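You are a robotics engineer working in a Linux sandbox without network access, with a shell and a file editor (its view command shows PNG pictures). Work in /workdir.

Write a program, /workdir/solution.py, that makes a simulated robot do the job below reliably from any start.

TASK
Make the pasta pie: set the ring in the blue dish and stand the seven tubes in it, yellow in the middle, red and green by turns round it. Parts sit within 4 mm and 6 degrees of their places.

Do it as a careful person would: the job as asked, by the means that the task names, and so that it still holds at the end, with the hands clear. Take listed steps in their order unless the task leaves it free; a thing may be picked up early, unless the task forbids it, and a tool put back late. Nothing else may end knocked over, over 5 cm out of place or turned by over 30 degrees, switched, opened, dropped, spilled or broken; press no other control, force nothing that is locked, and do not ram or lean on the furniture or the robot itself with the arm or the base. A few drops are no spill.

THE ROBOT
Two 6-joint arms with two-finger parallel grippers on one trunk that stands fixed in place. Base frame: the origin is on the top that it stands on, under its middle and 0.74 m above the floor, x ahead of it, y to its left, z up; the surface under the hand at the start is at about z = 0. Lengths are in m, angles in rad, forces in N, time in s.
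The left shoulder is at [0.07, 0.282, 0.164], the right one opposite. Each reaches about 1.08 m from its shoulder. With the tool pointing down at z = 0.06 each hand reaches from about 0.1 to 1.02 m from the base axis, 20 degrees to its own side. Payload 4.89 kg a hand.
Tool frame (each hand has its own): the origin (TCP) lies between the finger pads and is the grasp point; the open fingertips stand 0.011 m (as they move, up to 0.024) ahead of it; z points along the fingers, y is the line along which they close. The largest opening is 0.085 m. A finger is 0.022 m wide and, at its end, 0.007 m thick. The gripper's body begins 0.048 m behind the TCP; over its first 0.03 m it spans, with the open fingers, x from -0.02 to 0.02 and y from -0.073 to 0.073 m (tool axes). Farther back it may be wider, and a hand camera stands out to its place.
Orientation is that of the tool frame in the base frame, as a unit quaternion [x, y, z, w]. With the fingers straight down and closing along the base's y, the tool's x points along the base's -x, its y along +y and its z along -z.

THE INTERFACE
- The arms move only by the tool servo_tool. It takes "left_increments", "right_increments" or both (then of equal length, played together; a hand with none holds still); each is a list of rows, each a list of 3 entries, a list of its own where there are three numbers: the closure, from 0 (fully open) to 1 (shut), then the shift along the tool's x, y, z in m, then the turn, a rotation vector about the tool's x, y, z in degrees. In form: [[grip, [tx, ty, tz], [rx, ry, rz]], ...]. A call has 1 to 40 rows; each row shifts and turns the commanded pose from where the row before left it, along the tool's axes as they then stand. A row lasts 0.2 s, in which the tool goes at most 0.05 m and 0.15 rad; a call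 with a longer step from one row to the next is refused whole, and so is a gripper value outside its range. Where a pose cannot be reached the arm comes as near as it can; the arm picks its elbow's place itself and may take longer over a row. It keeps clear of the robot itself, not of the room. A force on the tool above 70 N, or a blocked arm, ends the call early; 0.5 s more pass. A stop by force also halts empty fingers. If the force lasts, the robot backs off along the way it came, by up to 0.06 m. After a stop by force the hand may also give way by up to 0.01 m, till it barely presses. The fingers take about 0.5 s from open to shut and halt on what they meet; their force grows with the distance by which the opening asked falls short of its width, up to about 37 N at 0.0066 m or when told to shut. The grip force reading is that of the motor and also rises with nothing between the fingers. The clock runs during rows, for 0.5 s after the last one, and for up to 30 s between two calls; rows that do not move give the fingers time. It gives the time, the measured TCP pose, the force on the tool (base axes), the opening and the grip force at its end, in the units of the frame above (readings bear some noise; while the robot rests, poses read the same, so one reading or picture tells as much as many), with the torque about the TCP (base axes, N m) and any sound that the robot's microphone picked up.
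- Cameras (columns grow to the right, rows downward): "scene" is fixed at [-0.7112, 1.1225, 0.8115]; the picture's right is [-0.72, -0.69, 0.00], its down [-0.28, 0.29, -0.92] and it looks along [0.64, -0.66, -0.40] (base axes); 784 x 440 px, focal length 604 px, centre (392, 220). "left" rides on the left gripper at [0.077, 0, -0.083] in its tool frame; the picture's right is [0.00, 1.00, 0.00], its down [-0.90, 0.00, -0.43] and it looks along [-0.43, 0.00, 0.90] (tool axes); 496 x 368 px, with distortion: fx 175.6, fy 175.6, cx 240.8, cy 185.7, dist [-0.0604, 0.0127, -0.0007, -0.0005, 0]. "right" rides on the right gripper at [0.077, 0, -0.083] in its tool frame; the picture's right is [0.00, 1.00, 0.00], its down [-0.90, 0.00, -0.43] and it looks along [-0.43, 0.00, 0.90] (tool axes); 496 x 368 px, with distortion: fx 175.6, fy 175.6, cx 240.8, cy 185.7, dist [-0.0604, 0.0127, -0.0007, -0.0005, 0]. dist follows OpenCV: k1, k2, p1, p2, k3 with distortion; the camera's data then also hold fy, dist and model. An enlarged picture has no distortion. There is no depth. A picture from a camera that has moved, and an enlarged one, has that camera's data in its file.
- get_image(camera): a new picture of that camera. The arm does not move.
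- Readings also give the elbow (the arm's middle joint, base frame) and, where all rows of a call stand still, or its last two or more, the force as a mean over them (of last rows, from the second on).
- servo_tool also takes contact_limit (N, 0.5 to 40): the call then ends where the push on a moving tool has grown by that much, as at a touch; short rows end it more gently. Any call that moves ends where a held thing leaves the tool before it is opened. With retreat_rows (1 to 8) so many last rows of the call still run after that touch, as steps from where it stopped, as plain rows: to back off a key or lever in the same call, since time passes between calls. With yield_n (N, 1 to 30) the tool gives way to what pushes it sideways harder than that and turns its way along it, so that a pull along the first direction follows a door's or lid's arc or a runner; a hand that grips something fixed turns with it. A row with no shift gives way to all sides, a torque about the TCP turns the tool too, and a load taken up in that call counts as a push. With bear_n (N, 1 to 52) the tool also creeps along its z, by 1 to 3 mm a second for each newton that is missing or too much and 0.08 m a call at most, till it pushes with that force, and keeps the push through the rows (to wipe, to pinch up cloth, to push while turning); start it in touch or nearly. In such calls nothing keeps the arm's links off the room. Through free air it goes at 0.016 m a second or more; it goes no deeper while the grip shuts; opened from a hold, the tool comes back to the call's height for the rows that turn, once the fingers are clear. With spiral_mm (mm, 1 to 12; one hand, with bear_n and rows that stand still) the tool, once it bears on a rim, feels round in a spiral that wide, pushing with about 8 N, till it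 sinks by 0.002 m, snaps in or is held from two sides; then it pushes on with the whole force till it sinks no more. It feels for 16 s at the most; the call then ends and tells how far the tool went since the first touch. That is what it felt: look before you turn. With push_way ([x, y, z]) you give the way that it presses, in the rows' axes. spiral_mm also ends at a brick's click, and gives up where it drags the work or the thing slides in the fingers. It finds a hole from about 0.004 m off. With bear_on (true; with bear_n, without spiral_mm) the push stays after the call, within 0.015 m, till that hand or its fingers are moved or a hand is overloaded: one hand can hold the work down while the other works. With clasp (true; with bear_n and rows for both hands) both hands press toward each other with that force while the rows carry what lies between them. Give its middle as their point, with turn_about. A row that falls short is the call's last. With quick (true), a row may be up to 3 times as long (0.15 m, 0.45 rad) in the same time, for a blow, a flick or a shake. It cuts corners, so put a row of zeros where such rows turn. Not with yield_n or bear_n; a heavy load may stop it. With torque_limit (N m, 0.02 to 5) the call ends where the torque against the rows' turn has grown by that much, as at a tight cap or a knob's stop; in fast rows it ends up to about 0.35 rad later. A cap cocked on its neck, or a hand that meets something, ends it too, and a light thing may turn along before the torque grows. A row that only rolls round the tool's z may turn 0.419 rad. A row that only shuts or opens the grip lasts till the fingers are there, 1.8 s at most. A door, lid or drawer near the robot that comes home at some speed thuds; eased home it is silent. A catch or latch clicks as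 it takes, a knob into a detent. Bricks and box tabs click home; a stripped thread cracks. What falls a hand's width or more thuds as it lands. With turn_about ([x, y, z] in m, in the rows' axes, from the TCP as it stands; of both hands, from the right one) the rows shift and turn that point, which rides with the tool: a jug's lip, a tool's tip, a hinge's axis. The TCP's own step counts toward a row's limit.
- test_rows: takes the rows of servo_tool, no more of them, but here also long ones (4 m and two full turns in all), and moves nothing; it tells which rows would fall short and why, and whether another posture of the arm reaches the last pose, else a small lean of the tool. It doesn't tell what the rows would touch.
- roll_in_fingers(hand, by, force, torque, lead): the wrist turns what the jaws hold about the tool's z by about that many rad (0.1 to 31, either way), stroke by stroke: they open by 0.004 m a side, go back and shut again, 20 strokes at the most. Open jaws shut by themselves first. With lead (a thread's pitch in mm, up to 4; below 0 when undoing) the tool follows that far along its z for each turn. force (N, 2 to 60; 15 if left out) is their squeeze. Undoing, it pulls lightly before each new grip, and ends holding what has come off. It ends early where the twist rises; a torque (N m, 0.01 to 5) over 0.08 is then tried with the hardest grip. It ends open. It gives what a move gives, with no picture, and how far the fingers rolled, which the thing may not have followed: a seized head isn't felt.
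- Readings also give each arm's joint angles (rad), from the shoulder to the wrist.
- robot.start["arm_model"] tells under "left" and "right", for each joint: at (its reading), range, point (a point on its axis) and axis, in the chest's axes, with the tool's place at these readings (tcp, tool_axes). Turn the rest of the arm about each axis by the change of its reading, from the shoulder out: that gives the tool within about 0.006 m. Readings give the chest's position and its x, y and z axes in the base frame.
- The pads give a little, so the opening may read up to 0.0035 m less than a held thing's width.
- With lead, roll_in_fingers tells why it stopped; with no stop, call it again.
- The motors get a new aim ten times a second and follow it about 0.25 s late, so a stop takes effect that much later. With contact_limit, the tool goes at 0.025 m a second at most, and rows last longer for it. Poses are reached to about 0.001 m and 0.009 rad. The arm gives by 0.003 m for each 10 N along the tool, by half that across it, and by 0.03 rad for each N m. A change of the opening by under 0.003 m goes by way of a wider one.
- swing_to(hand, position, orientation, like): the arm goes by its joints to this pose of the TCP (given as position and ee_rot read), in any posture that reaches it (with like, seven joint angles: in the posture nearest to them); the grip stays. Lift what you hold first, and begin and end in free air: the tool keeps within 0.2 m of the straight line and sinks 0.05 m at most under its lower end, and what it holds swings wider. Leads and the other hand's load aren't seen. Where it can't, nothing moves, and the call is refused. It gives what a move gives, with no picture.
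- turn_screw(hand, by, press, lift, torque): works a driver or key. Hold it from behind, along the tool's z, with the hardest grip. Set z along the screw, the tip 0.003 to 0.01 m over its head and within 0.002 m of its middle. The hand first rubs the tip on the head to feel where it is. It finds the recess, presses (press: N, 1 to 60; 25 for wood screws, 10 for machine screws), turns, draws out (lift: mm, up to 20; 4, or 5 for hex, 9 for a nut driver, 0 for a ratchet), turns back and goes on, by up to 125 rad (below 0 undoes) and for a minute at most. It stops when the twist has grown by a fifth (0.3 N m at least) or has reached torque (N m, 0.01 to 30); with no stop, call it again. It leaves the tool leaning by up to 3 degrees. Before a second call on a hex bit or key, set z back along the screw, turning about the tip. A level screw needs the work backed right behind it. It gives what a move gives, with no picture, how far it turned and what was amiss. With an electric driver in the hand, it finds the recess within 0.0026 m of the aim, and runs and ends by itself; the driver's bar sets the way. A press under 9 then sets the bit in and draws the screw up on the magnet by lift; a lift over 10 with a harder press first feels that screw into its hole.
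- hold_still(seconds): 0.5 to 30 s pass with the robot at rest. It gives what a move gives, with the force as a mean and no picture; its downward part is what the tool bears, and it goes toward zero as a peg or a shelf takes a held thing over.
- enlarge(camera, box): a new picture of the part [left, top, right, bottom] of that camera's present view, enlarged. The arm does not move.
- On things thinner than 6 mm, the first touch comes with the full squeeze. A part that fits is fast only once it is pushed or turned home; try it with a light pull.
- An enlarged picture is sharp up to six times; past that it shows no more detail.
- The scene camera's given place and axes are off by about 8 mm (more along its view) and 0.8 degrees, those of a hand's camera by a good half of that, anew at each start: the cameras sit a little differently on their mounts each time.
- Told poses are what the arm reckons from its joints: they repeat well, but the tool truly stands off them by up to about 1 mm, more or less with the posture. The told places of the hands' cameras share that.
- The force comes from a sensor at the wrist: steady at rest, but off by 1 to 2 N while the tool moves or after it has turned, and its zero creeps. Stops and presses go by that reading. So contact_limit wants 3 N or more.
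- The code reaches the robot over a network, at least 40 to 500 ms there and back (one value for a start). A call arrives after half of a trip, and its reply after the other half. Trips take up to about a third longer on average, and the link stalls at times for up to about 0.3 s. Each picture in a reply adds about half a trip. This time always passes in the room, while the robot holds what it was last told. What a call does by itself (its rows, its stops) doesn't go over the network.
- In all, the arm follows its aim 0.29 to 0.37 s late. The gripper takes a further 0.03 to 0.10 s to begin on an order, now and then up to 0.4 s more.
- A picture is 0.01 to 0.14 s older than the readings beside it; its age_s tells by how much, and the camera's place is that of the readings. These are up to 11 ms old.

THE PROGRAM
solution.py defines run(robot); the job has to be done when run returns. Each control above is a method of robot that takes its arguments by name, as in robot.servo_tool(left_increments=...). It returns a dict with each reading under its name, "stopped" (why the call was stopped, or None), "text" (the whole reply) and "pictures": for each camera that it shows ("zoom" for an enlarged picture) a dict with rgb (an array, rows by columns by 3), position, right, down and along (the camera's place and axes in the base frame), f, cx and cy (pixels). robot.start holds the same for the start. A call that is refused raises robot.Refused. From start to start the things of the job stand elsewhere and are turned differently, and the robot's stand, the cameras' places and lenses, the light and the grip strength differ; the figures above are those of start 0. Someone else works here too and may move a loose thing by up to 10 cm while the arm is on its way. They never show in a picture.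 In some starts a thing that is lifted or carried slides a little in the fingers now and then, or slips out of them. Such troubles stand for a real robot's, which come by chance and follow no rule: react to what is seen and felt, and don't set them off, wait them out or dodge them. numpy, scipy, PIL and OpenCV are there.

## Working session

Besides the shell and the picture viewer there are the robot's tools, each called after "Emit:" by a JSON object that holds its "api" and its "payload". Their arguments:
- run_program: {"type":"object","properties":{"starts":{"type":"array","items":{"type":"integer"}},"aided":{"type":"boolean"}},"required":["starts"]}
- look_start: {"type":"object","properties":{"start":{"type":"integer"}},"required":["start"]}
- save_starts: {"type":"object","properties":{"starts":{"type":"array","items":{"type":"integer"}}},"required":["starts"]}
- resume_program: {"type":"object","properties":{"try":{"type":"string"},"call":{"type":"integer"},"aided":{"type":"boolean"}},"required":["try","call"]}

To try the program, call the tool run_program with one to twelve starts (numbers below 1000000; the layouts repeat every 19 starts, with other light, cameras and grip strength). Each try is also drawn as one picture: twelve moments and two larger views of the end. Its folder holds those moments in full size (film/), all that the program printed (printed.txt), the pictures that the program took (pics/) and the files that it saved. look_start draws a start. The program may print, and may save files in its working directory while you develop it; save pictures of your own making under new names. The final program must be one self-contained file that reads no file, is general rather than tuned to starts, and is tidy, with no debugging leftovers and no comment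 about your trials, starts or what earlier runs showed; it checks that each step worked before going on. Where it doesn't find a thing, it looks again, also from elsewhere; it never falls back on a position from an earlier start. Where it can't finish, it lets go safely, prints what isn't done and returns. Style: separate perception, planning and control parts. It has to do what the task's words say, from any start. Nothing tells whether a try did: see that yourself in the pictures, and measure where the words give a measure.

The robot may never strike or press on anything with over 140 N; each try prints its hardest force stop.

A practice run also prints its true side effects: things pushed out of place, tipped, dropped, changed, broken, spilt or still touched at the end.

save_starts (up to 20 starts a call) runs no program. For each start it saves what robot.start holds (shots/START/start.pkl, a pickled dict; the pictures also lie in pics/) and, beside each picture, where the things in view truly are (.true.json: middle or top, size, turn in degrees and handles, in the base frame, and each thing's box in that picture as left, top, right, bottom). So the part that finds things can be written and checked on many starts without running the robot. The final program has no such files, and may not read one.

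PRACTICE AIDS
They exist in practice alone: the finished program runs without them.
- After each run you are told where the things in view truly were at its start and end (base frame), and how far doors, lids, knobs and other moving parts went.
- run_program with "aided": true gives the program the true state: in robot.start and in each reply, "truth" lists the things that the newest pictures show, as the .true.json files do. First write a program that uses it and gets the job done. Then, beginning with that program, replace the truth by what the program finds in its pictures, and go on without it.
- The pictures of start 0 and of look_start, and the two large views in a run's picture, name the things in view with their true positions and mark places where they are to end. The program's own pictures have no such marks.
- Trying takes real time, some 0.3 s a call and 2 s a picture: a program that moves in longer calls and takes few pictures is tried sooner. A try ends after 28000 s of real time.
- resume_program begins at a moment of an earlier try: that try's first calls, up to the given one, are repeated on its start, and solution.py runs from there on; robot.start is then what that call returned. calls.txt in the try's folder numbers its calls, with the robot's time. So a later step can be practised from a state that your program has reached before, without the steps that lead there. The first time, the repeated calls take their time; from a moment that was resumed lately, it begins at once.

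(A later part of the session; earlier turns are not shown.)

Emit:
{"api": "run_program", "payload": {"starts": [38,39,40,41,42,44,27,47,48,49], "aided": true}}

```text
start 38: the program ran to its end; ended at 289 s after 184 calls; force stops 0; side effects: none; picture: runs/014_start38/film.png
truly, at the start (base frame, m): baking ring middle [0.314, 0.337, 0.017], turned -62.0 degrees; filled pasta tube middle [0.432, -0.274, 0.034], turned 38.0 degrees; filled pasta tube middle [0.426, 0.208, 0.024], turned -54.0 degrees; filled pasta tube middle [0.436, 0.087, 0.024], turned 171.0 degrees; filled pasta tube middle [0.265, -0.26, 0.024], turned -78.0 degrees; filled pasta tube middle [0.297, 0.064, 0.034], turned -177.0 degrees; filled pasta tube middle [0.409, -0.206, 0.034], turned 39.0 degrees; filled pasta tube middle [0.289, -0.362, 0.024], turned 166.0 degrees; leaflet middle [0.64, -0.119, 0.133], turned -87.0 degrees; floured board middle [0.413, -0.237, 0.005], turned -84.0 degrees; iron pie dish middle [0.355, -0.089, 0.009], turned -90.0 degrees; floured board middle [0.315, 0.076, 0.005], turned -88.0 degrees
truly, at the end (base frame, m): baking ring middle [0.352, -0.094, 0.025], turned -107.0 degrees; filled pasta tube middle [0.432, -0.274, 0.034], turned 38.0 degrees; filled pasta tube middle [0.373, -0.102, 0.023], turned 156.0 degrees; filled pasta tube middle [0.338, -0.1, 0.023], turned 146.0 degrees; filled pasta tube middle [0.265, -0.26, 0.024], turned -78.0 degrees; filled pasta tube middle [0.297, 0.064, 0.034], turned -177.0 degrees; filled pasta tube middle [0.349, -0.067, 0.046], turned 3.0 degrees; filled pasta tube middle [0.289, -0.362, 0.024], turned 166.0 degrees; iron pie dish middle [0.355, -0.089, 0.009], turned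 -90.0 degrees; floured board middle [0.413, -0.237, 0.005], turned -84.0 degrees; floured board middle [0.315, 0.076, 0.005], turned -88.0 degrees; leaflet middle [0.64, -0.119, 0.133], turned -87.0 degrees
setbacks 0

start 39: the program ran to its end; ended at 332 s after 213 calls; force stops 0; side effects: none; picture: runs/014_start39/film.png
truly, at the start (base frame, m): baking ring middle [0.351, 0.245, 0.017], turned 79.0 degrees; filled pasta tube middle [0.401, -0.389, 0.024], turned -48.0 degrees; filled pasta tube middle [0.317, 0.097, 0.034], turned 46.0 degrees; filled pasta tube middle [0.433, 0.02, 0.024], turned 158.0 degrees; filled pasta tube middle [0.345, -0.286, 0.034], turned 121.0 degrees; filled pasta tube middle [0.244, 0.067, 0.034], turned 171.0 degrees; filled pasta tube middle [0.498, -0.29, 0.024], turned 175.0 degrees; filled pasta tube middle [0.441, -0.333, 0.024], turned -2.0 degrees; leaflet middle [0.622, -0.023, 0.133], turned -83.0 degrees; floured board middle [0.332, -0.255, 0.005], turned -97.0 degrees; floured board middle [0.307, 0.081, 0.005], turned -90.0 degrees; iron pie dish middle [0.355, -0.089, 0.009], turned -90.0 degrees
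truly, at the end (base frame, m): baking ring middle [0.353, -0.096, 0.025], turned -110.0 degrees; filled pasta tube middle [0.401, -0.389, 0.024], turned -48.0 degrees; filled pasta tube middle [0.349, -0.097, 0.023], turned 82.0 degrees; filled pasta tube middle [0.382, -0.073, 0.032], turned 151.0 degrees; filled pasta tube middle [0.345, -0.286, 0.034], turned 121.0 degrees; filled pasta tube middle [0.335, -0.113, 0.047], turned 92.0 degrees; filled pasta tube middle [0.35, -0.069, 0.036], turned 148.0 degrees; filled pasta tube middle [0.441, -0.333, 0.024], turned -2.0 degrees; iron pie dish middle [0.355, -0.089, 0.009], turned -90.0 degrees; leaflet middle [0.622, -0.023, 0.133], turned -83.0 degrees; floured board middle [0.332, -0.255, 0.005], turned -97.0 degrees; floured board middle [0.307, 0.081, 0.005], turned -90.0 degrees
setbacks 0

start 40: the program ran to its end; ended at 609 s after 325 calls; force stops 0; side effects: none; picture: runs/014_start40/film.png
truly, at the start (base frame, m): baking ring middle [0.418, 0.327, 0.017], turned -89.0 degrees; filled pasta tube middle [0.275, -0.258, 0.034], turned 72.0 degrees; filled pasta tube middle [0.234, 0.134, 0.024], turned 122.0 degrees; filled pasta tube middle [0.409, -0.013, 0.015], turned -5.0 degrees; filled pasta tube middle [0.21, -0.12, 0.024], turned -93.0 degrees; filled pasta tube middle [0.224, -0.053, 0.024], turned 124.0 degrees; filled pasta tube middle [0.438, -0.214, 0.024], turned 58.0 degrees; filled pasta tube middle [0.211, -0.318, 0.034], turned -80.0 degrees; leaflet middle [0.619, 0.007, 0.133], turned -79.0 degrees; iron pie dish middle [0.355, -0.089, 0.009], turned -90.0 degrees; floured board middle [0.381, 0.111, 0.005], turned -101.0 degrees
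truly, at the end (base frame, m): baking ring middle [0.353, -0.095, 0.025], turned -110.0 degrees; filled pasta tube middle [0.345, -0.109, 0.046], turned 129.0 degrees; filled pasta tube middle [0.357, -0.057, 0.032], turned 50.0 degrees; filled pasta tube middle [0.409, -0.013, 0.015], turned -5.0 degrees; filled pasta tube middle [0.384, -0.104, 0.032], turned -109.0 degrees; filled pasta tube middle [0.382, -0.072, 0.032], turned 145.0 degrees; filled pasta tube middle [0.34, -0.091, 0.023], turned -80.0 degrees; filled pasta tube middle [0.252, -0.296, 0.025], turned -63.0 degrees; floured board middle [0.381, 0.111, 0.005], turned -101.0 degrees
setbacks 2

start 41: the program ran to its end; ended at 570 s after 371 calls; force stops 0; side effects: none; picture: runs/014_start41/film.png
truly, at the start (base frame, m): baking ring middle [0.304, 0.29, 0.017], turned -44.0 degrees; filled pasta tube middle [0.26, -0.341, 0.024], turned 78.0 degrees; filled pasta tube middle [0.263, 0.161, 0.034], turned 81.0 degrees; filled pasta tube middle [0.351, -0.028, 0.024], turned 108.0 degrees; filled pasta tube middle [0.2, -0.225, 0.034], turned -98.0 degrees; filled pasta tube middle [0.137, -0.098, 0.024], turned 95.0 degrees; filled pasta tube middle [0.264, -0.215, 0.024], turned -50.0 degrees; filled pasta tube middle [0.179, -0.331, 0.034], turned 159.0 degrees; leaflet middle [0.522, -0.084, 0.133], turned -83.0 degrees; floured board middle [0.275, 0.108, 0.005], turned -98.0 degrees
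truly, at the end (base frame, m): baking ring middle [0.254, -0.095, 0.025], turned -108.0 degrees; filled pasta tube middle [0.229, -0.068, 0.08], turned 43.0 degrees; filled pasta tube middle [0.32, -0.199, 0.015], turned 43.0 degrees; filled pasta tube middle [0.282, -0.072, 0.032], turned 103.0 degrees; filled pasta tube middle [0.254, -0.058, 0.032], turned -87.0 degrees; filled pasta tube middle [0.388, -0.186, 0.015], turned -46.0 degrees; filled pasta tube middle [0.282, -0.105, 0.032], turned -76.0 degrees; filled pasta tube middle [0.227, -0.074, 0.032], turned -41.0 degrees; iron pie dish middle [0.255, -0.089, 0.009], turned -90.0 degrees; leaflet middle [0.522, -0.084, 0.133], turned -83.0 degrees; floured board middle [0.275, 0.108, 0.005], turned -98.0 degrees; floured board middle [0.143, -0.282, 0.005], turned -95.0 degrees
setbacks 1

start 42: the program ran to its end; ended at 438 s after 263 calls; force stops 0; side effects: none; picture: runs/014_start42/film.png
truly, at the start (base frame, m): baking ring middle [0.216, 0.276, 0.017], turned -121.0 degrees; filled pasta tube middle [0.515, -0.303, 0.024], turned 150.0 degrees; filled pasta tube middle [0.152, -0.008, 0.024], turned -80.0 degrees; filled pasta tube middle [0.405, -0.015, 0.015], turned -171.0 degrees; filled pasta tube middle [0.325, -0.171, 0.015], turned 15.0 degrees; filled pasta tube middle [0.219, -0.086, 0.024], turned 111.0 degrees; filled pasta tube middle [0.456, -0.166, 0.024], turned 121.0 degrees; filled pasta tube middle [0.244, -0.224, 0.024], turned 113.0 degrees; leaflet middle [0.605, -0.046, 0.133], turned -95.0 degrees; floured board middle [0.38, 0.094, 0.005], turned -82.0 degrees; floured board middle [0.355, -0.264, 0.005], turned -90.0 degrees; iron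 pie dish middle [0.355, -0.089, 0.009], turned -90.0 degrees
truly, at the end (base frame, m): baking ring middle [0.354, -0.095, 0.025], turned -110.0 degrees; filled pasta tube middle [0.336, -0.107, 0.032], turned 175.0 degrees; filled pasta tube middle [0.381, -0.105, 0.032], turned -105.0 degrees; filled pasta tube middle [0.405, -0.015, 0.015], turned -171.0 degrees; filled pasta tube middle [0.325, -0.172, 0.015], turned 16.0 degrees; filled pasta tube middle [0.381, -0.073, 0.032], turned 131.0 degrees; filled pasta tube middle [0.355, -0.059, 0.032], turned 126.0 degrees; filled pasta tube middle [0.266, -0.14, 0.024], turned 31.0 degrees; iron pie dish middle [0.355, -0.089, 0.009], turned -90.0 degrees; leaflet middle [0.605, -0.046, 0.133], turned -95.0 degrees; floured board middle [0.355, -0.264, 0.005], turned -90.0 degrees; floured board middle [0.38, 0.094, 0.005], turned -82.0 degrees
setbacks 0

start 44: the program ran to its end; ended at 584 s after 331 calls; force stops 0; side effects: none; picture: runs/014_start44/film.png
truly, at the start (base frame, m): baking ring middle [0.348, 0.313, 0.017], turned 24.0 degrees; filled pasta tube middle [0.424, -0.395, 0.024], turned 157.0 degrees; filled pasta tube middle [0.171, -0.012, 0.024], turned 52.0 degrees; filled pasta tube middle [0.379, 0.054, 0.034], turned -167.0 degrees; filled pasta tube middle [0.244, -0.217, 0.015], turned -91.0 degrees; filled pasta tube middle [0.25, -0.11, 0.024], turned 116.0 degrees; filled pasta tube middle [0.421, -0.184, 0.034], turned -168.0 degrees; filled pasta tube middle [0.184, -0.248, 0.024], turned 98.0 degrees; leaflet middle [0.605, -0.037, 0.133], turned -83.0 degrees; floured board middle [0.377, 0.099, 0.005], turned -110.0 degrees; floured board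 middle [0.367, -0.241, 0.005], turned -83.0 degrees; iron pie dish middle [0.355, -0.089, 0.009], turned -90.0 degrees
truly, at the end (base frame, m): baking ring middle [0.352, -0.094, 0.025], turned -109.0 degrees; filled pasta tube middle [0.335, -0.082, 0.023], turned -124.0 degrees; filled pasta tube middle [0.353, -0.057, 0.032], turned -66.0 degrees; filled pasta tube middle [0.177, -0.219, 0.015], turned -107.0 degrees; filled pasta tube middle [0.244, -0.217, 0.015], turned -91.0 degrees; filled pasta tube middle [0.38, -0.073, 0.032], turned 136.0 degrees; filled pasta tube middle [0.382, -0.104, 0.032], turned 166.0 degrees; filled pasta tube middle [0.195, -0.179, 0.015], turned -88.0 degrees; iron pie dish middle [0.355, -0.089, 0.009], turned -90.0 degrees; leaflet middle [0.605, -0.037, 0.133], turned -83.0 degrees; floured board middle [0.367, -0.241, 0.005], turned -83.0 degrees; floured board middle [0.377, 0.099, 0.005], turned -110.0 degrees
setbacks 1

start 27: the program ran to its end; ended at 336 s after 220 calls; force stops 0; side effects: none; picture: runs/014_start27/film.png
truly, at the start (base frame, m): baking ring middle [0.408, 0.368, 0.017], turned 123.0 degrees; filled pasta tube middle [0.491, -0.366, 0.015], turned 84.0 degrees; filled pasta tube middle [0.245, 0.187, 0.015], turned 174.0 degrees; filled pasta tube middle [0.338, 0.079, 0.034], turned 59.0 degrees; filled pasta tube middle [0.378, -0.311, 0.034], turned 40.0 degrees; filled pasta tube middle [0.228, 0.101, 0.034], turned 148.0 degrees; filled pasta tube middle [0.457, -0.285, 0.024], turned -103.0 degrees; filled pasta tube middle [0.281, -0.188, 0.024], turned -61.0 degrees; leaflet middle [0.628, -0.131, 0.133], turned -86.0 degrees; floured board middle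 [0.371, -0.309, 0.005], turned -90.0 degrees; floured board middle [0.279, 0.086, 0.005], turned -91.0 degrees; iron pie dish middle [0.355, -0.089, 0.009], turned -90.0 degrees
truly, at the end (base frame, m): baking ring middle [0.354, -0.095, 0.025], turned -110.0 degrees; filled pasta tube middle [0.491, -0.366, 0.015], turned 84.0 degrees; filled pasta tube middle [0.245, 0.187, 0.015], turned 174.0 degrees; filled pasta tube middle [0.379, -0.074, 0.032], turned 62.0 degrees; filled pasta tube middle [0.436, -0.117, 0.015], turned -118.0 degrees; filled pasta tube middle [0.499, -0.151, 0.015], turned 129.0 degrees; filled pasta tube middle [0.362, -0.109, 0.034], turned -72.0 degrees; filled pasta tube middle [0.281, -0.188, 0.024], turned -61.0 degrees; iron pie dish middle [0.355, -0.089, 0.009], turned -90.0 degrees; leaflet middle [0.628, -0.131, 0.133], turned -86.0 degrees; floured board middle [0.279, 0.086, 0.005], turned -91.0 degrees; floured board middle [0.371, -0.309, 0.005], turned -90.0 degrees
setbacks 0

start 47: the program ran to its end; ended at 362 s after 221 calls; force stops 0; side effects: none; picture: runs/014_start47/film.png
truly, at the start (base frame, m): baking ring middle [0.191, 0.171, 0.017], turned 5.0 degrees; filled pasta tube middle [0.317, -0.377, 0.024], turned -167.0 degrees; filled pasta tube middle [0.368, 0.228, 0.015], turned -10.0 degrees; filled pasta tube middle [0.444, 0.126, 0.034], turned -153.0 degrees; filled pasta tube middle [0.298, -0.16, 0.034], turned 101.0 degrees; filled pasta tube middle [0.37, 0.123, 0.034], turned 91.0 degrees; filled pasta tube middle [0.318, -0.215, 0.034], turned -178.0 degrees; filled pasta tube middle [0.318, -0.313, 0.024], turned 24.0 degrees; leaflet middle [0.612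, -0.036, 0.133], turned -93.0 degrees; floured board middle [0.377, 0.116, 0.005], turned -94.0 degrees; iron pie dish middle [0.355, -0.039, 0.009], turned -90.0 degrees; floured board middle [0.296, -0.203, 0.005], turned -86.0 degrees
truly, at the end (base frame, m): baking ring middle [0.353, -0.045, 0.025], turned -112.0 degrees; filled pasta tube middle [0.317, -0.377, 0.024], turned -167.0 degrees; filled pasta tube middle [0.368, 0.228, 0.015], turned -10.0 degrees; filled pasta tube middle [0.355, -0.034, 0.032], turned -127.0 degrees; filled pasta tube middle [0.481, 0.109, 0.015], turned 126.0 degrees; filled pasta tube middle [0.383, -0.023, 0.032], turned 85.0 degrees; filled pasta tube middle [0.333, -0.055, 0.032], turned 41.0 degrees; filled pasta tube middle [0.318, -0.313, 0.024], turned 24.0 degrees; iron pie dish middle [0.355, -0.039, 0.009], turned -90.0 degrees; leaflet middle [0.612, -0.036, 0.133], turned -93.0 degrees; floured board middle [0.377, 0.116, 0.005], turned -94.0 degrees; floured board middle [0.296, -0.203, 0.005], turned -86.0 degrees
setbacks 0

start 48: the program ran to its end; ended at 370 s after 212 calls; force stops 0; side effects: none; picture: runs/014_start48/film.png
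truly, at the start (base frame, m): baking ring middle [0.344, 0.398, 0.017], turned 100.0 degrees; filled pasta tube middle [0.453, -0.183, 0.024], turned 110.0 degrees; filled pasta tube middle [0.337, 0.236, 0.034], turned -4.0 degrees; filled pasta tube middle [0.469, 0.1, 0.015], turned 13.0 degrees; filled pasta tube middle [0.336, -0.135, 0.034], turned 136.0 degrees; filled pasta tube middle [0.44, -0.124, 0.015], turned 90.0 degrees; leaflet middle [0.636, 0.039, 0.133], turned -90.0 degrees; iron pie dish middle [0.355, 0.011, 0.009], turned -90.0 degrees; floured board middle [0.334, -0.157, 0.005], turned -89.0 degrees; floured board middle [0.388, 0.184, 0.005], turned -78.0 degrees
truly, at the end (base frame, m): baking ring middle [0.352, 0.006, 0.025], turned -107.0 degrees; filled pasta tube middle [0.231, 0.171, 0.015], turned 48.0 degrees; filled pasta tube middle [0.337, 0.02, 0.023], turned 151.0 degrees; filled pasta tube middle [0.469, 0.1, 0.015], turned 13.0 degrees; filled pasta tube middle [0.36, 0.0, 0.032], turned 162.0 degrees; filled pasta tube middle [0.382, 0.026, 0.032], turned 56.0 degrees; filled pasta tube middle [0.44, -0.124, 0.015], turned 90.0 degrees; iron pie dish middle [0.355, 0.011, 0.009], turned -90.0 degrees; floured board middle [0.388, 0.184, 0.005], turned -78.0 degrees; floured board middle [0.334, -0.157, 0.005], turned -89.0 degrees; leaflet middle [0.636, 0.039, 0.133], turned -90.0 degrees
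setbacks 0

start 49: the program ran to its end; ended at 468 s after 296 calls; force stops 0; side effects: none; picture: runs/014_start49/film.png
truly, at the start (base frame, m): baking ring middle [0.243, 0.279, 0.017], turned 137.0 degrees; filled pasta tube middle [0.407, -0.255, 0.024], turned -144.0 degrees; filled pasta tube middle [0.126, 0.121, 0.024], turned 121.0 degrees; filled pasta tube middle [0.409, 0.076, 0.024], turned -28.0 degrees; filled pasta tube middle [0.152, -0.162, 0.024], turned 19.0 degrees; filled pasta tube middle [0.19, -0.039, 0.024], turned -60.0 degrees; filled pasta tube middle [0.327, -0.248, 0.034], turned -77.0 degrees; filled pasta tube middle [0.283, -0.389, 0.024], turned -2.0 degrees; leaflet middle [0.583, -0.033, 0.133], turned -96.0 degrees; floured board middle [0.306, -0.291, 0.005], turned -87.0 degrees; iron pie dish middle [0.305, -0.089, 0.009], turned -90.0 degrees
truly, at the end (base frame, m): baking ring middle [0.303, -0.094, 0.025], turned -108.0 degrees; filled pasta tube middle [0.407, -0.255, 0.024], turned -144.0 degrees; filled pasta tube middle [0.333, -0.104, 0.032], turned 126.0 degrees; filled pasta tube middle [0.334, -0.074, 0.032], turned -45.0 degrees; filled pasta tube middle [0.304, -0.071, 0.023], turned 173.0 degrees; filled pasta tube middle [0.367, -0.182, 0.015], turned -152.0 degrees; filled pasta tube middle [0.302, -0.113, 0.032], turned 26.0 degrees; filled pasta tube middle [0.283, -0.389, 0.024], turned -2.0 degrees; iron pie dish middle [0.305, -0.089, 0.009], turned -90.0 degrees; floured board middle [0.305, 0.086, 0.005], turned -90.0 degrees; leaflet middle [0.583, -0.033, 0.133], turned -96.0 degrees; floured board middle [0.306, -0.291, 0.005], turned -87.0 degrees
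setbacks 1
```

```bash
cd /workdir/dev; ls -la; wc -l p*.py; cat p0_common.py
```

```text
total 133744
drwxr-xr-x 2 agent agent      4096 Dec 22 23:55 .
drwxr-xr-x 7 agent agent      4096 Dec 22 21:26 ..
-rw-r--r-- 1 agent agent    686521 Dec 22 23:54 a.png
-rw-r--r-- 1 agent agent      2273 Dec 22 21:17 base.py
-rwxr-xr-x 1 agent agent       570 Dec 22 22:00 build.sh
-rw-r--r-- 1 agent agent      3364 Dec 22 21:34 cal1.py
-rw-r--r-- 1 agent agent      1617 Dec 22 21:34 cal2.py
-rw-r--r-- 1 agent agent 126210257 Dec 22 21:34 calobs.pkl
-rw-r--r-- 1 agent agent      2145 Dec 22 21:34 col.py
-rw-r--r-- 1 agent agent      3779 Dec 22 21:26 collect.py
-rw-r--r-- 1 agent agent    183921 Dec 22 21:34 colours.pkl
-rw-r--r-- 1 agent agent      1415 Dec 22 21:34 data.py
-rw-r--r-- 1 agent agent      1240 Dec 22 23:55 drop_tail.py
-rw-r--r-- 1 agent agent      2192 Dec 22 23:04 e1.py
-rw-r--r-- 1 agent agent      2234 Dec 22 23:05 e2.py
-rw-r--r-- 1 agent agent       612 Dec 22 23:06 e3.py
-rw-r--r-- 1 agent agent     22638 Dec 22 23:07 e4.py
-rw-r--r-- 1 agent agent       844 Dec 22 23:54 e5.py
-rw-r--r-- 1 agent agent       453 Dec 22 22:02 ed.py
-rw-r--r-- 1 agent agent       982 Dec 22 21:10 lay.py
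-rw-r--r-- 1 agent agent      1357 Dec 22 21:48 lay2.py
-rw-r--r-- 1 agent agent     77804 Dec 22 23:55 lib.py
-rw-r--r-- 1 agent agent     74369 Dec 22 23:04 lib_old.py
-rw-r--r-- 1 agent agent   3167492 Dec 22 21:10 m0.png
-rw-r--r-- 1 agent agent   3135360 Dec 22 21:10 m12.png
-rw-r--r-- 1 agent agent   3022198 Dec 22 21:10 m6.png
-rw-r--r-- 1 agent agent       431 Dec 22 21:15 mont.py
-rw-r--r-- 1 agent agent      3933 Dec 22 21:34 mounts.pkl
-rw-r--r-- 1 agent agent       290 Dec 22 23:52 moved.py
-rw-r--r-- 1 agent agent        79 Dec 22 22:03 o1
-rw-r--r-- 1 agent agent       193 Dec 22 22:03 o2
-rw-r--r-- 1 agent agent      7112 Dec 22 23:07 p0_common.py
-rw-r--r-- 1 agent agent     29767 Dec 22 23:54 p1_perception.py
-rw-r--r-- 1 agent agent     20875 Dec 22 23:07 p2_planning.py
-rw-r--r-- 1 agent agent     20048 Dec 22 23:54 p3_control.py
-rw-r--r-- 1 agent agent      1192 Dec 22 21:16 rect.py
-rw-r--r-- 1 agent agent       801 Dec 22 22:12 rl.py
-rwxr-xr-x 1 agent agent       286 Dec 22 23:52 sb.sh
-rw-r--r-- 1 agent agent      1911 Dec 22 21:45 t1.py
-rw-r--r-- 1 agent agent       902 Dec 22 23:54 t10.py
-rw-r--r-- 1 agent agent      1033 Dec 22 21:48 t2.py
-rw-r--r-- 1 agent agent      1907 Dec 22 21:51 t3.py
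-rw-r--r-- 1 agent agent       890 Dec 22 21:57 t4.py
-rw-r--r-- 1 agent agent      1460 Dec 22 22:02 t5.py
-rw-r--r-- 1 agent agent       499 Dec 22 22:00 t6.py
-rw-r--r-- 1 agent agent       792 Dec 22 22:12 t7.py
-rw-r--r-- 1 agent agent      1401 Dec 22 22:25 t8.py
-rw-r--r-- 1 agent agent       907 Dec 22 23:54 t9.py
-rw-r--r-- 1 agent agent      3647 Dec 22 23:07 tail.py
-rwxr-xr-x 1 agent agent       416 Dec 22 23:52 tr.sh
-rw-r--r-- 1 agent agent     74769 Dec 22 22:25 v1_solution.py
-rw-r--r-- 1 agent agent     35243 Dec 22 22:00 worlds.pkl
  210 p0_common.py
  597 p1_perception.py
  387 p2_planning.py
  432 p3_control.py
 1626 total
"""Pasta pie: set the baking ring in the blue dish and stand seven tubes in it.

The program works in rounds. Each round it looks at the table and into the dish
with the hand cameras, does the next step that is still missing, and so checks
the step before it. The file has four parts: shapes, perception, planning and
control. Lengths are in metres and angles in radians; a pose is a 4 x 4 matrix
in the base frame.
"""
import copy
import itertools
from contextlib import suppress
from dataclasses import dataclass, field, replace

import cv2
import numpy as np
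from scipy.ndimage import gaussian_filter1d, map_coordinates
from scipy.optimize import least_squares
from scipy.spatial.transform import Rotation

# =============================================================================
# Shapes
# =============================================================================

DEG = np.pi / 180
UP = np.array([0.0, 0.0, 1.0])

TUBE_RADIUS, TUBE_LENGTH = 0.015, 0.048
FILLING_RADIUS, FILLING_DEPTH, LIP_DEPTH = 0.01263, 0.0015, 0.00085
RING_RADIUS, RING_WALL, RING_HEIGHT = 0.048, 0.003, 0.034  # radius to mid-wall
CLASP_REACH, CLASP_HALF = 0.056, np.array([0.0056, 0.01, 0.01])
DISH_RADIUS, DISH_BORE, DISH_HEIGHT, DISH_FLOOR = 0.0599, 0.051, 0.0167, 0.008
TABLE_HALF = np.array([0.4, 0.6])
BOARD_HALF = np.array([0.065, 0.07, 0.005])
LEAFLET_WIDTH, LEAFLET_LENGTH, LEAFLET_DEPTH, LEAFLET_LEAN = 0.42, 0.297, 0.195, 30 * DEG

# The pie as the leaflet draws it: the ring's clasp as seen from the robot, then
# each tube in the leaflet's order, with its bearing from the clasp (None: middle).
CLASP_BEARING = -110 * DEG
TUBE_PITCH = 0.031
RECIPE = (("green", 140), ("red", 80), ("red", 200), ("green", 260),
          ("yellow", None), ("green", 20), ("red", 320))
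COLOURS = ("green", "red", "yellow")
TOLERANCE = 0.004

FULL_OPENING = 0.085


def unit(vectors):
    return vectors / np.maximum(np.linalg.norm(vectors, axis=-1, keepdims=True), 1e-12)


def heading(angles):
    """Level unit vectors at these bearings."""
    angles = np.asarray(angles, float)
    return np.stack([np.cos(angles), np.sin(angles), np.zeros_like(angles)], -1)


def round_about(count):
    return np.arange(count) * 2 * np.pi / count


def lattice(*ranges):
    """Every combination of the given values, one to a row."""
    return np.stack(np.meshgrid(*ranges, indexing="ij"), -1).reshape(-1, len(ranges)).astype(float)


def level_gap(a, b):
    return np.linalg.norm(np.asarray(a)[..., :2] - np.asarray(b)[..., :2], axis=-1)


def turn(vector):
    return Rotation.from_rotvec(vector).as_matrix()


def turn_between(a, b):
    """Rotation vector that takes pose a to pose b, in the axes of a."""
    return Rotation.from_matrix(a[:3, :3].T @ b[:3, :3]).as_rotvec()


def tipped(axis):
    """The least rotation that takes the vertical to this axis."""
    return turn(unit(np.cross(UP, axis)) * np.arccos(np.clip(axis[2], -1, 1)))


def wrapped(angle):
    return (angle + np.pi) % (2 * np.pi) - np.pi


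def make_pose(position, axes=None):
    pose = np.eye(4)
    pose[:3, 3] = position
    if axes is not None:
        pose[:3, :3] = axes
    return pose


def shifted(pose, shift):
    return make_pose(pose[:3, 3] + shift, pose[:3, :3])


def place(pose, points):
    """Points given in the frame of a pose, in the base frame."""
    return points @ pose[:3, :3].T + pose[:3, 3]


def within(pose, points):
    """Points given in the base frame, in the frame of a pose."""
    return (points - pose[:3, 3]) @ pose[:3, :3]


def between(a, b, share):
    return make_pose(a[:3, 3] + share * (b[:3, 3] - a[:3, 3]), a[:3, :3] @ turn(share * turn_between(a, b)))


def steps(a, b, length, angle):
    """Poses along the straight way from a to b (without a), at most so far apart."""
    count = int(np.ceil(max(np.linalg.norm(b[:3, 3] - a[:3, 3]) / length,
                            np.linalg.norm(turn_between(a, b)) / angle, 1)))
    return [between(a, b, (k + 1) / count) for k in range(count)]


def pointing_down(yaw=0.0, pitch=0.0):
    """Tool axes with the fingers down; a positive pitch swings the view backward."""
    return turn(yaw * UP) @ np.diag([-1.0, 1.0, -1.0]) @ turn([0.0, pitch, 0.0])


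def fingertip(opening):
    """How far the fingertips stand ahead of the TCP."""
    return float(np.interp(opening, [0.0, 0.017, 0.03, 0.043, 0.06, 0.085],
                           [0.024, 0.0242, 0.0236, 0.0224, 0.019, 0.011]))


def hand_boxes(opening):
    """The gripper and its camera as boxes (x, y and z ranges) in the tool frame."""
    pad, tip = opening / 2, fingertip(opening)
    finger = [((-0.011, 0.011), (pad, pad + 0.007), (tip - 0.038, tip)),
              ((-0.007, 0.007), (pad + 0.007, pad + 0.0135), (tip - 0.04, tip - 0.007)),
              ((-0.014, 0.014), (pad, pad + 0.033), (-0.048, tip - 0.04))]
    mirrored = [(x, (-y[1], -y[0]), z) for x, y, z in finger]
    return finger + mirrored + [((-0.02, 0.02), (-0.073, 0.073), (-0.09, -0.048)),
                                ((-0.054, -0.03), (-0.02, 0.02), (-0.118, -0.078)),
                                ((0.06, 0.093), (-0.014, 0.014), (-0.115, -0.081))]


@dataclass(eq=False)
class Tube:
    colour: str
    centre: np.ndarray
    axis: np.ndarray = field(default_factory=UP.copy)

    @property
    def upright(self):
        return abs(self.axis[2]) > np.cos(5 * DEG)

    @property
    def top(self):
        return self.centre + self.axis * TUBE_LENGTH / 2

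    @property
    def pose(self):
        across = unit(np.cross(self.axis, [1.0, 0.0, 0.0] if abs(self.axis[2]) > 0.7 else UP))
        return make_pose(self.centre, np.c_[across, np.cross(self.axis, across), self.axis])

    def moved(self, pose):
        return Tube(self.colour, place(pose, self.centre), pose[:3, :3] @ self.axis)

    def surface(self, margin=0.0):
        rim = heading(round_about(12)) * (TUBE_RADIUS + margin)
        levels = np.linspace(-1, 1, 3) * (TUBE_LENGTH / 2 + margin)
        return place(self.pose, np.vstack([rim + UP * level for level in levels]))


@dataclass(eq=False)
class Ring:
    pose: np.ndarray  # of its foot, with x toward the clasp

    @property
    def centre(self):
        return place(self.pose, UP * RING_HEIGHT / 2)

    @property
    def top(self):
        return place(self.pose, UP * RING_HEIGHT)

    @property
    def axis(self):
        return self.pose[:3, 2]

    @property
    def bearing(self):
        return np.arctan2(self.pose[1, 0], self.pose[0, 0])

    def moved(self, pose):
        return Ring(pose @ self.pose)

    def surface(self):
        rim = heading(round_about(36)) * (RING_RADIUS + RING_WALL / 2)
        return place(self.pose, np.vstack([rim, rim + UP * RING_HEIGHT]))


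@dataclass
class Scene:
    """What stands where. The dish and the leaflet are placed by their feet, the table by its middle."""
    table: np.ndarray = None
    leaflet: np.ndarray = None
    dish: np.ndarray = None
    ring: Ring = None
    boards: list = field(default_factory=list)
    loose: list = field(default_factory=list)  # tubes outside the dish
    in_dish: list = field(default_factory=list)
```

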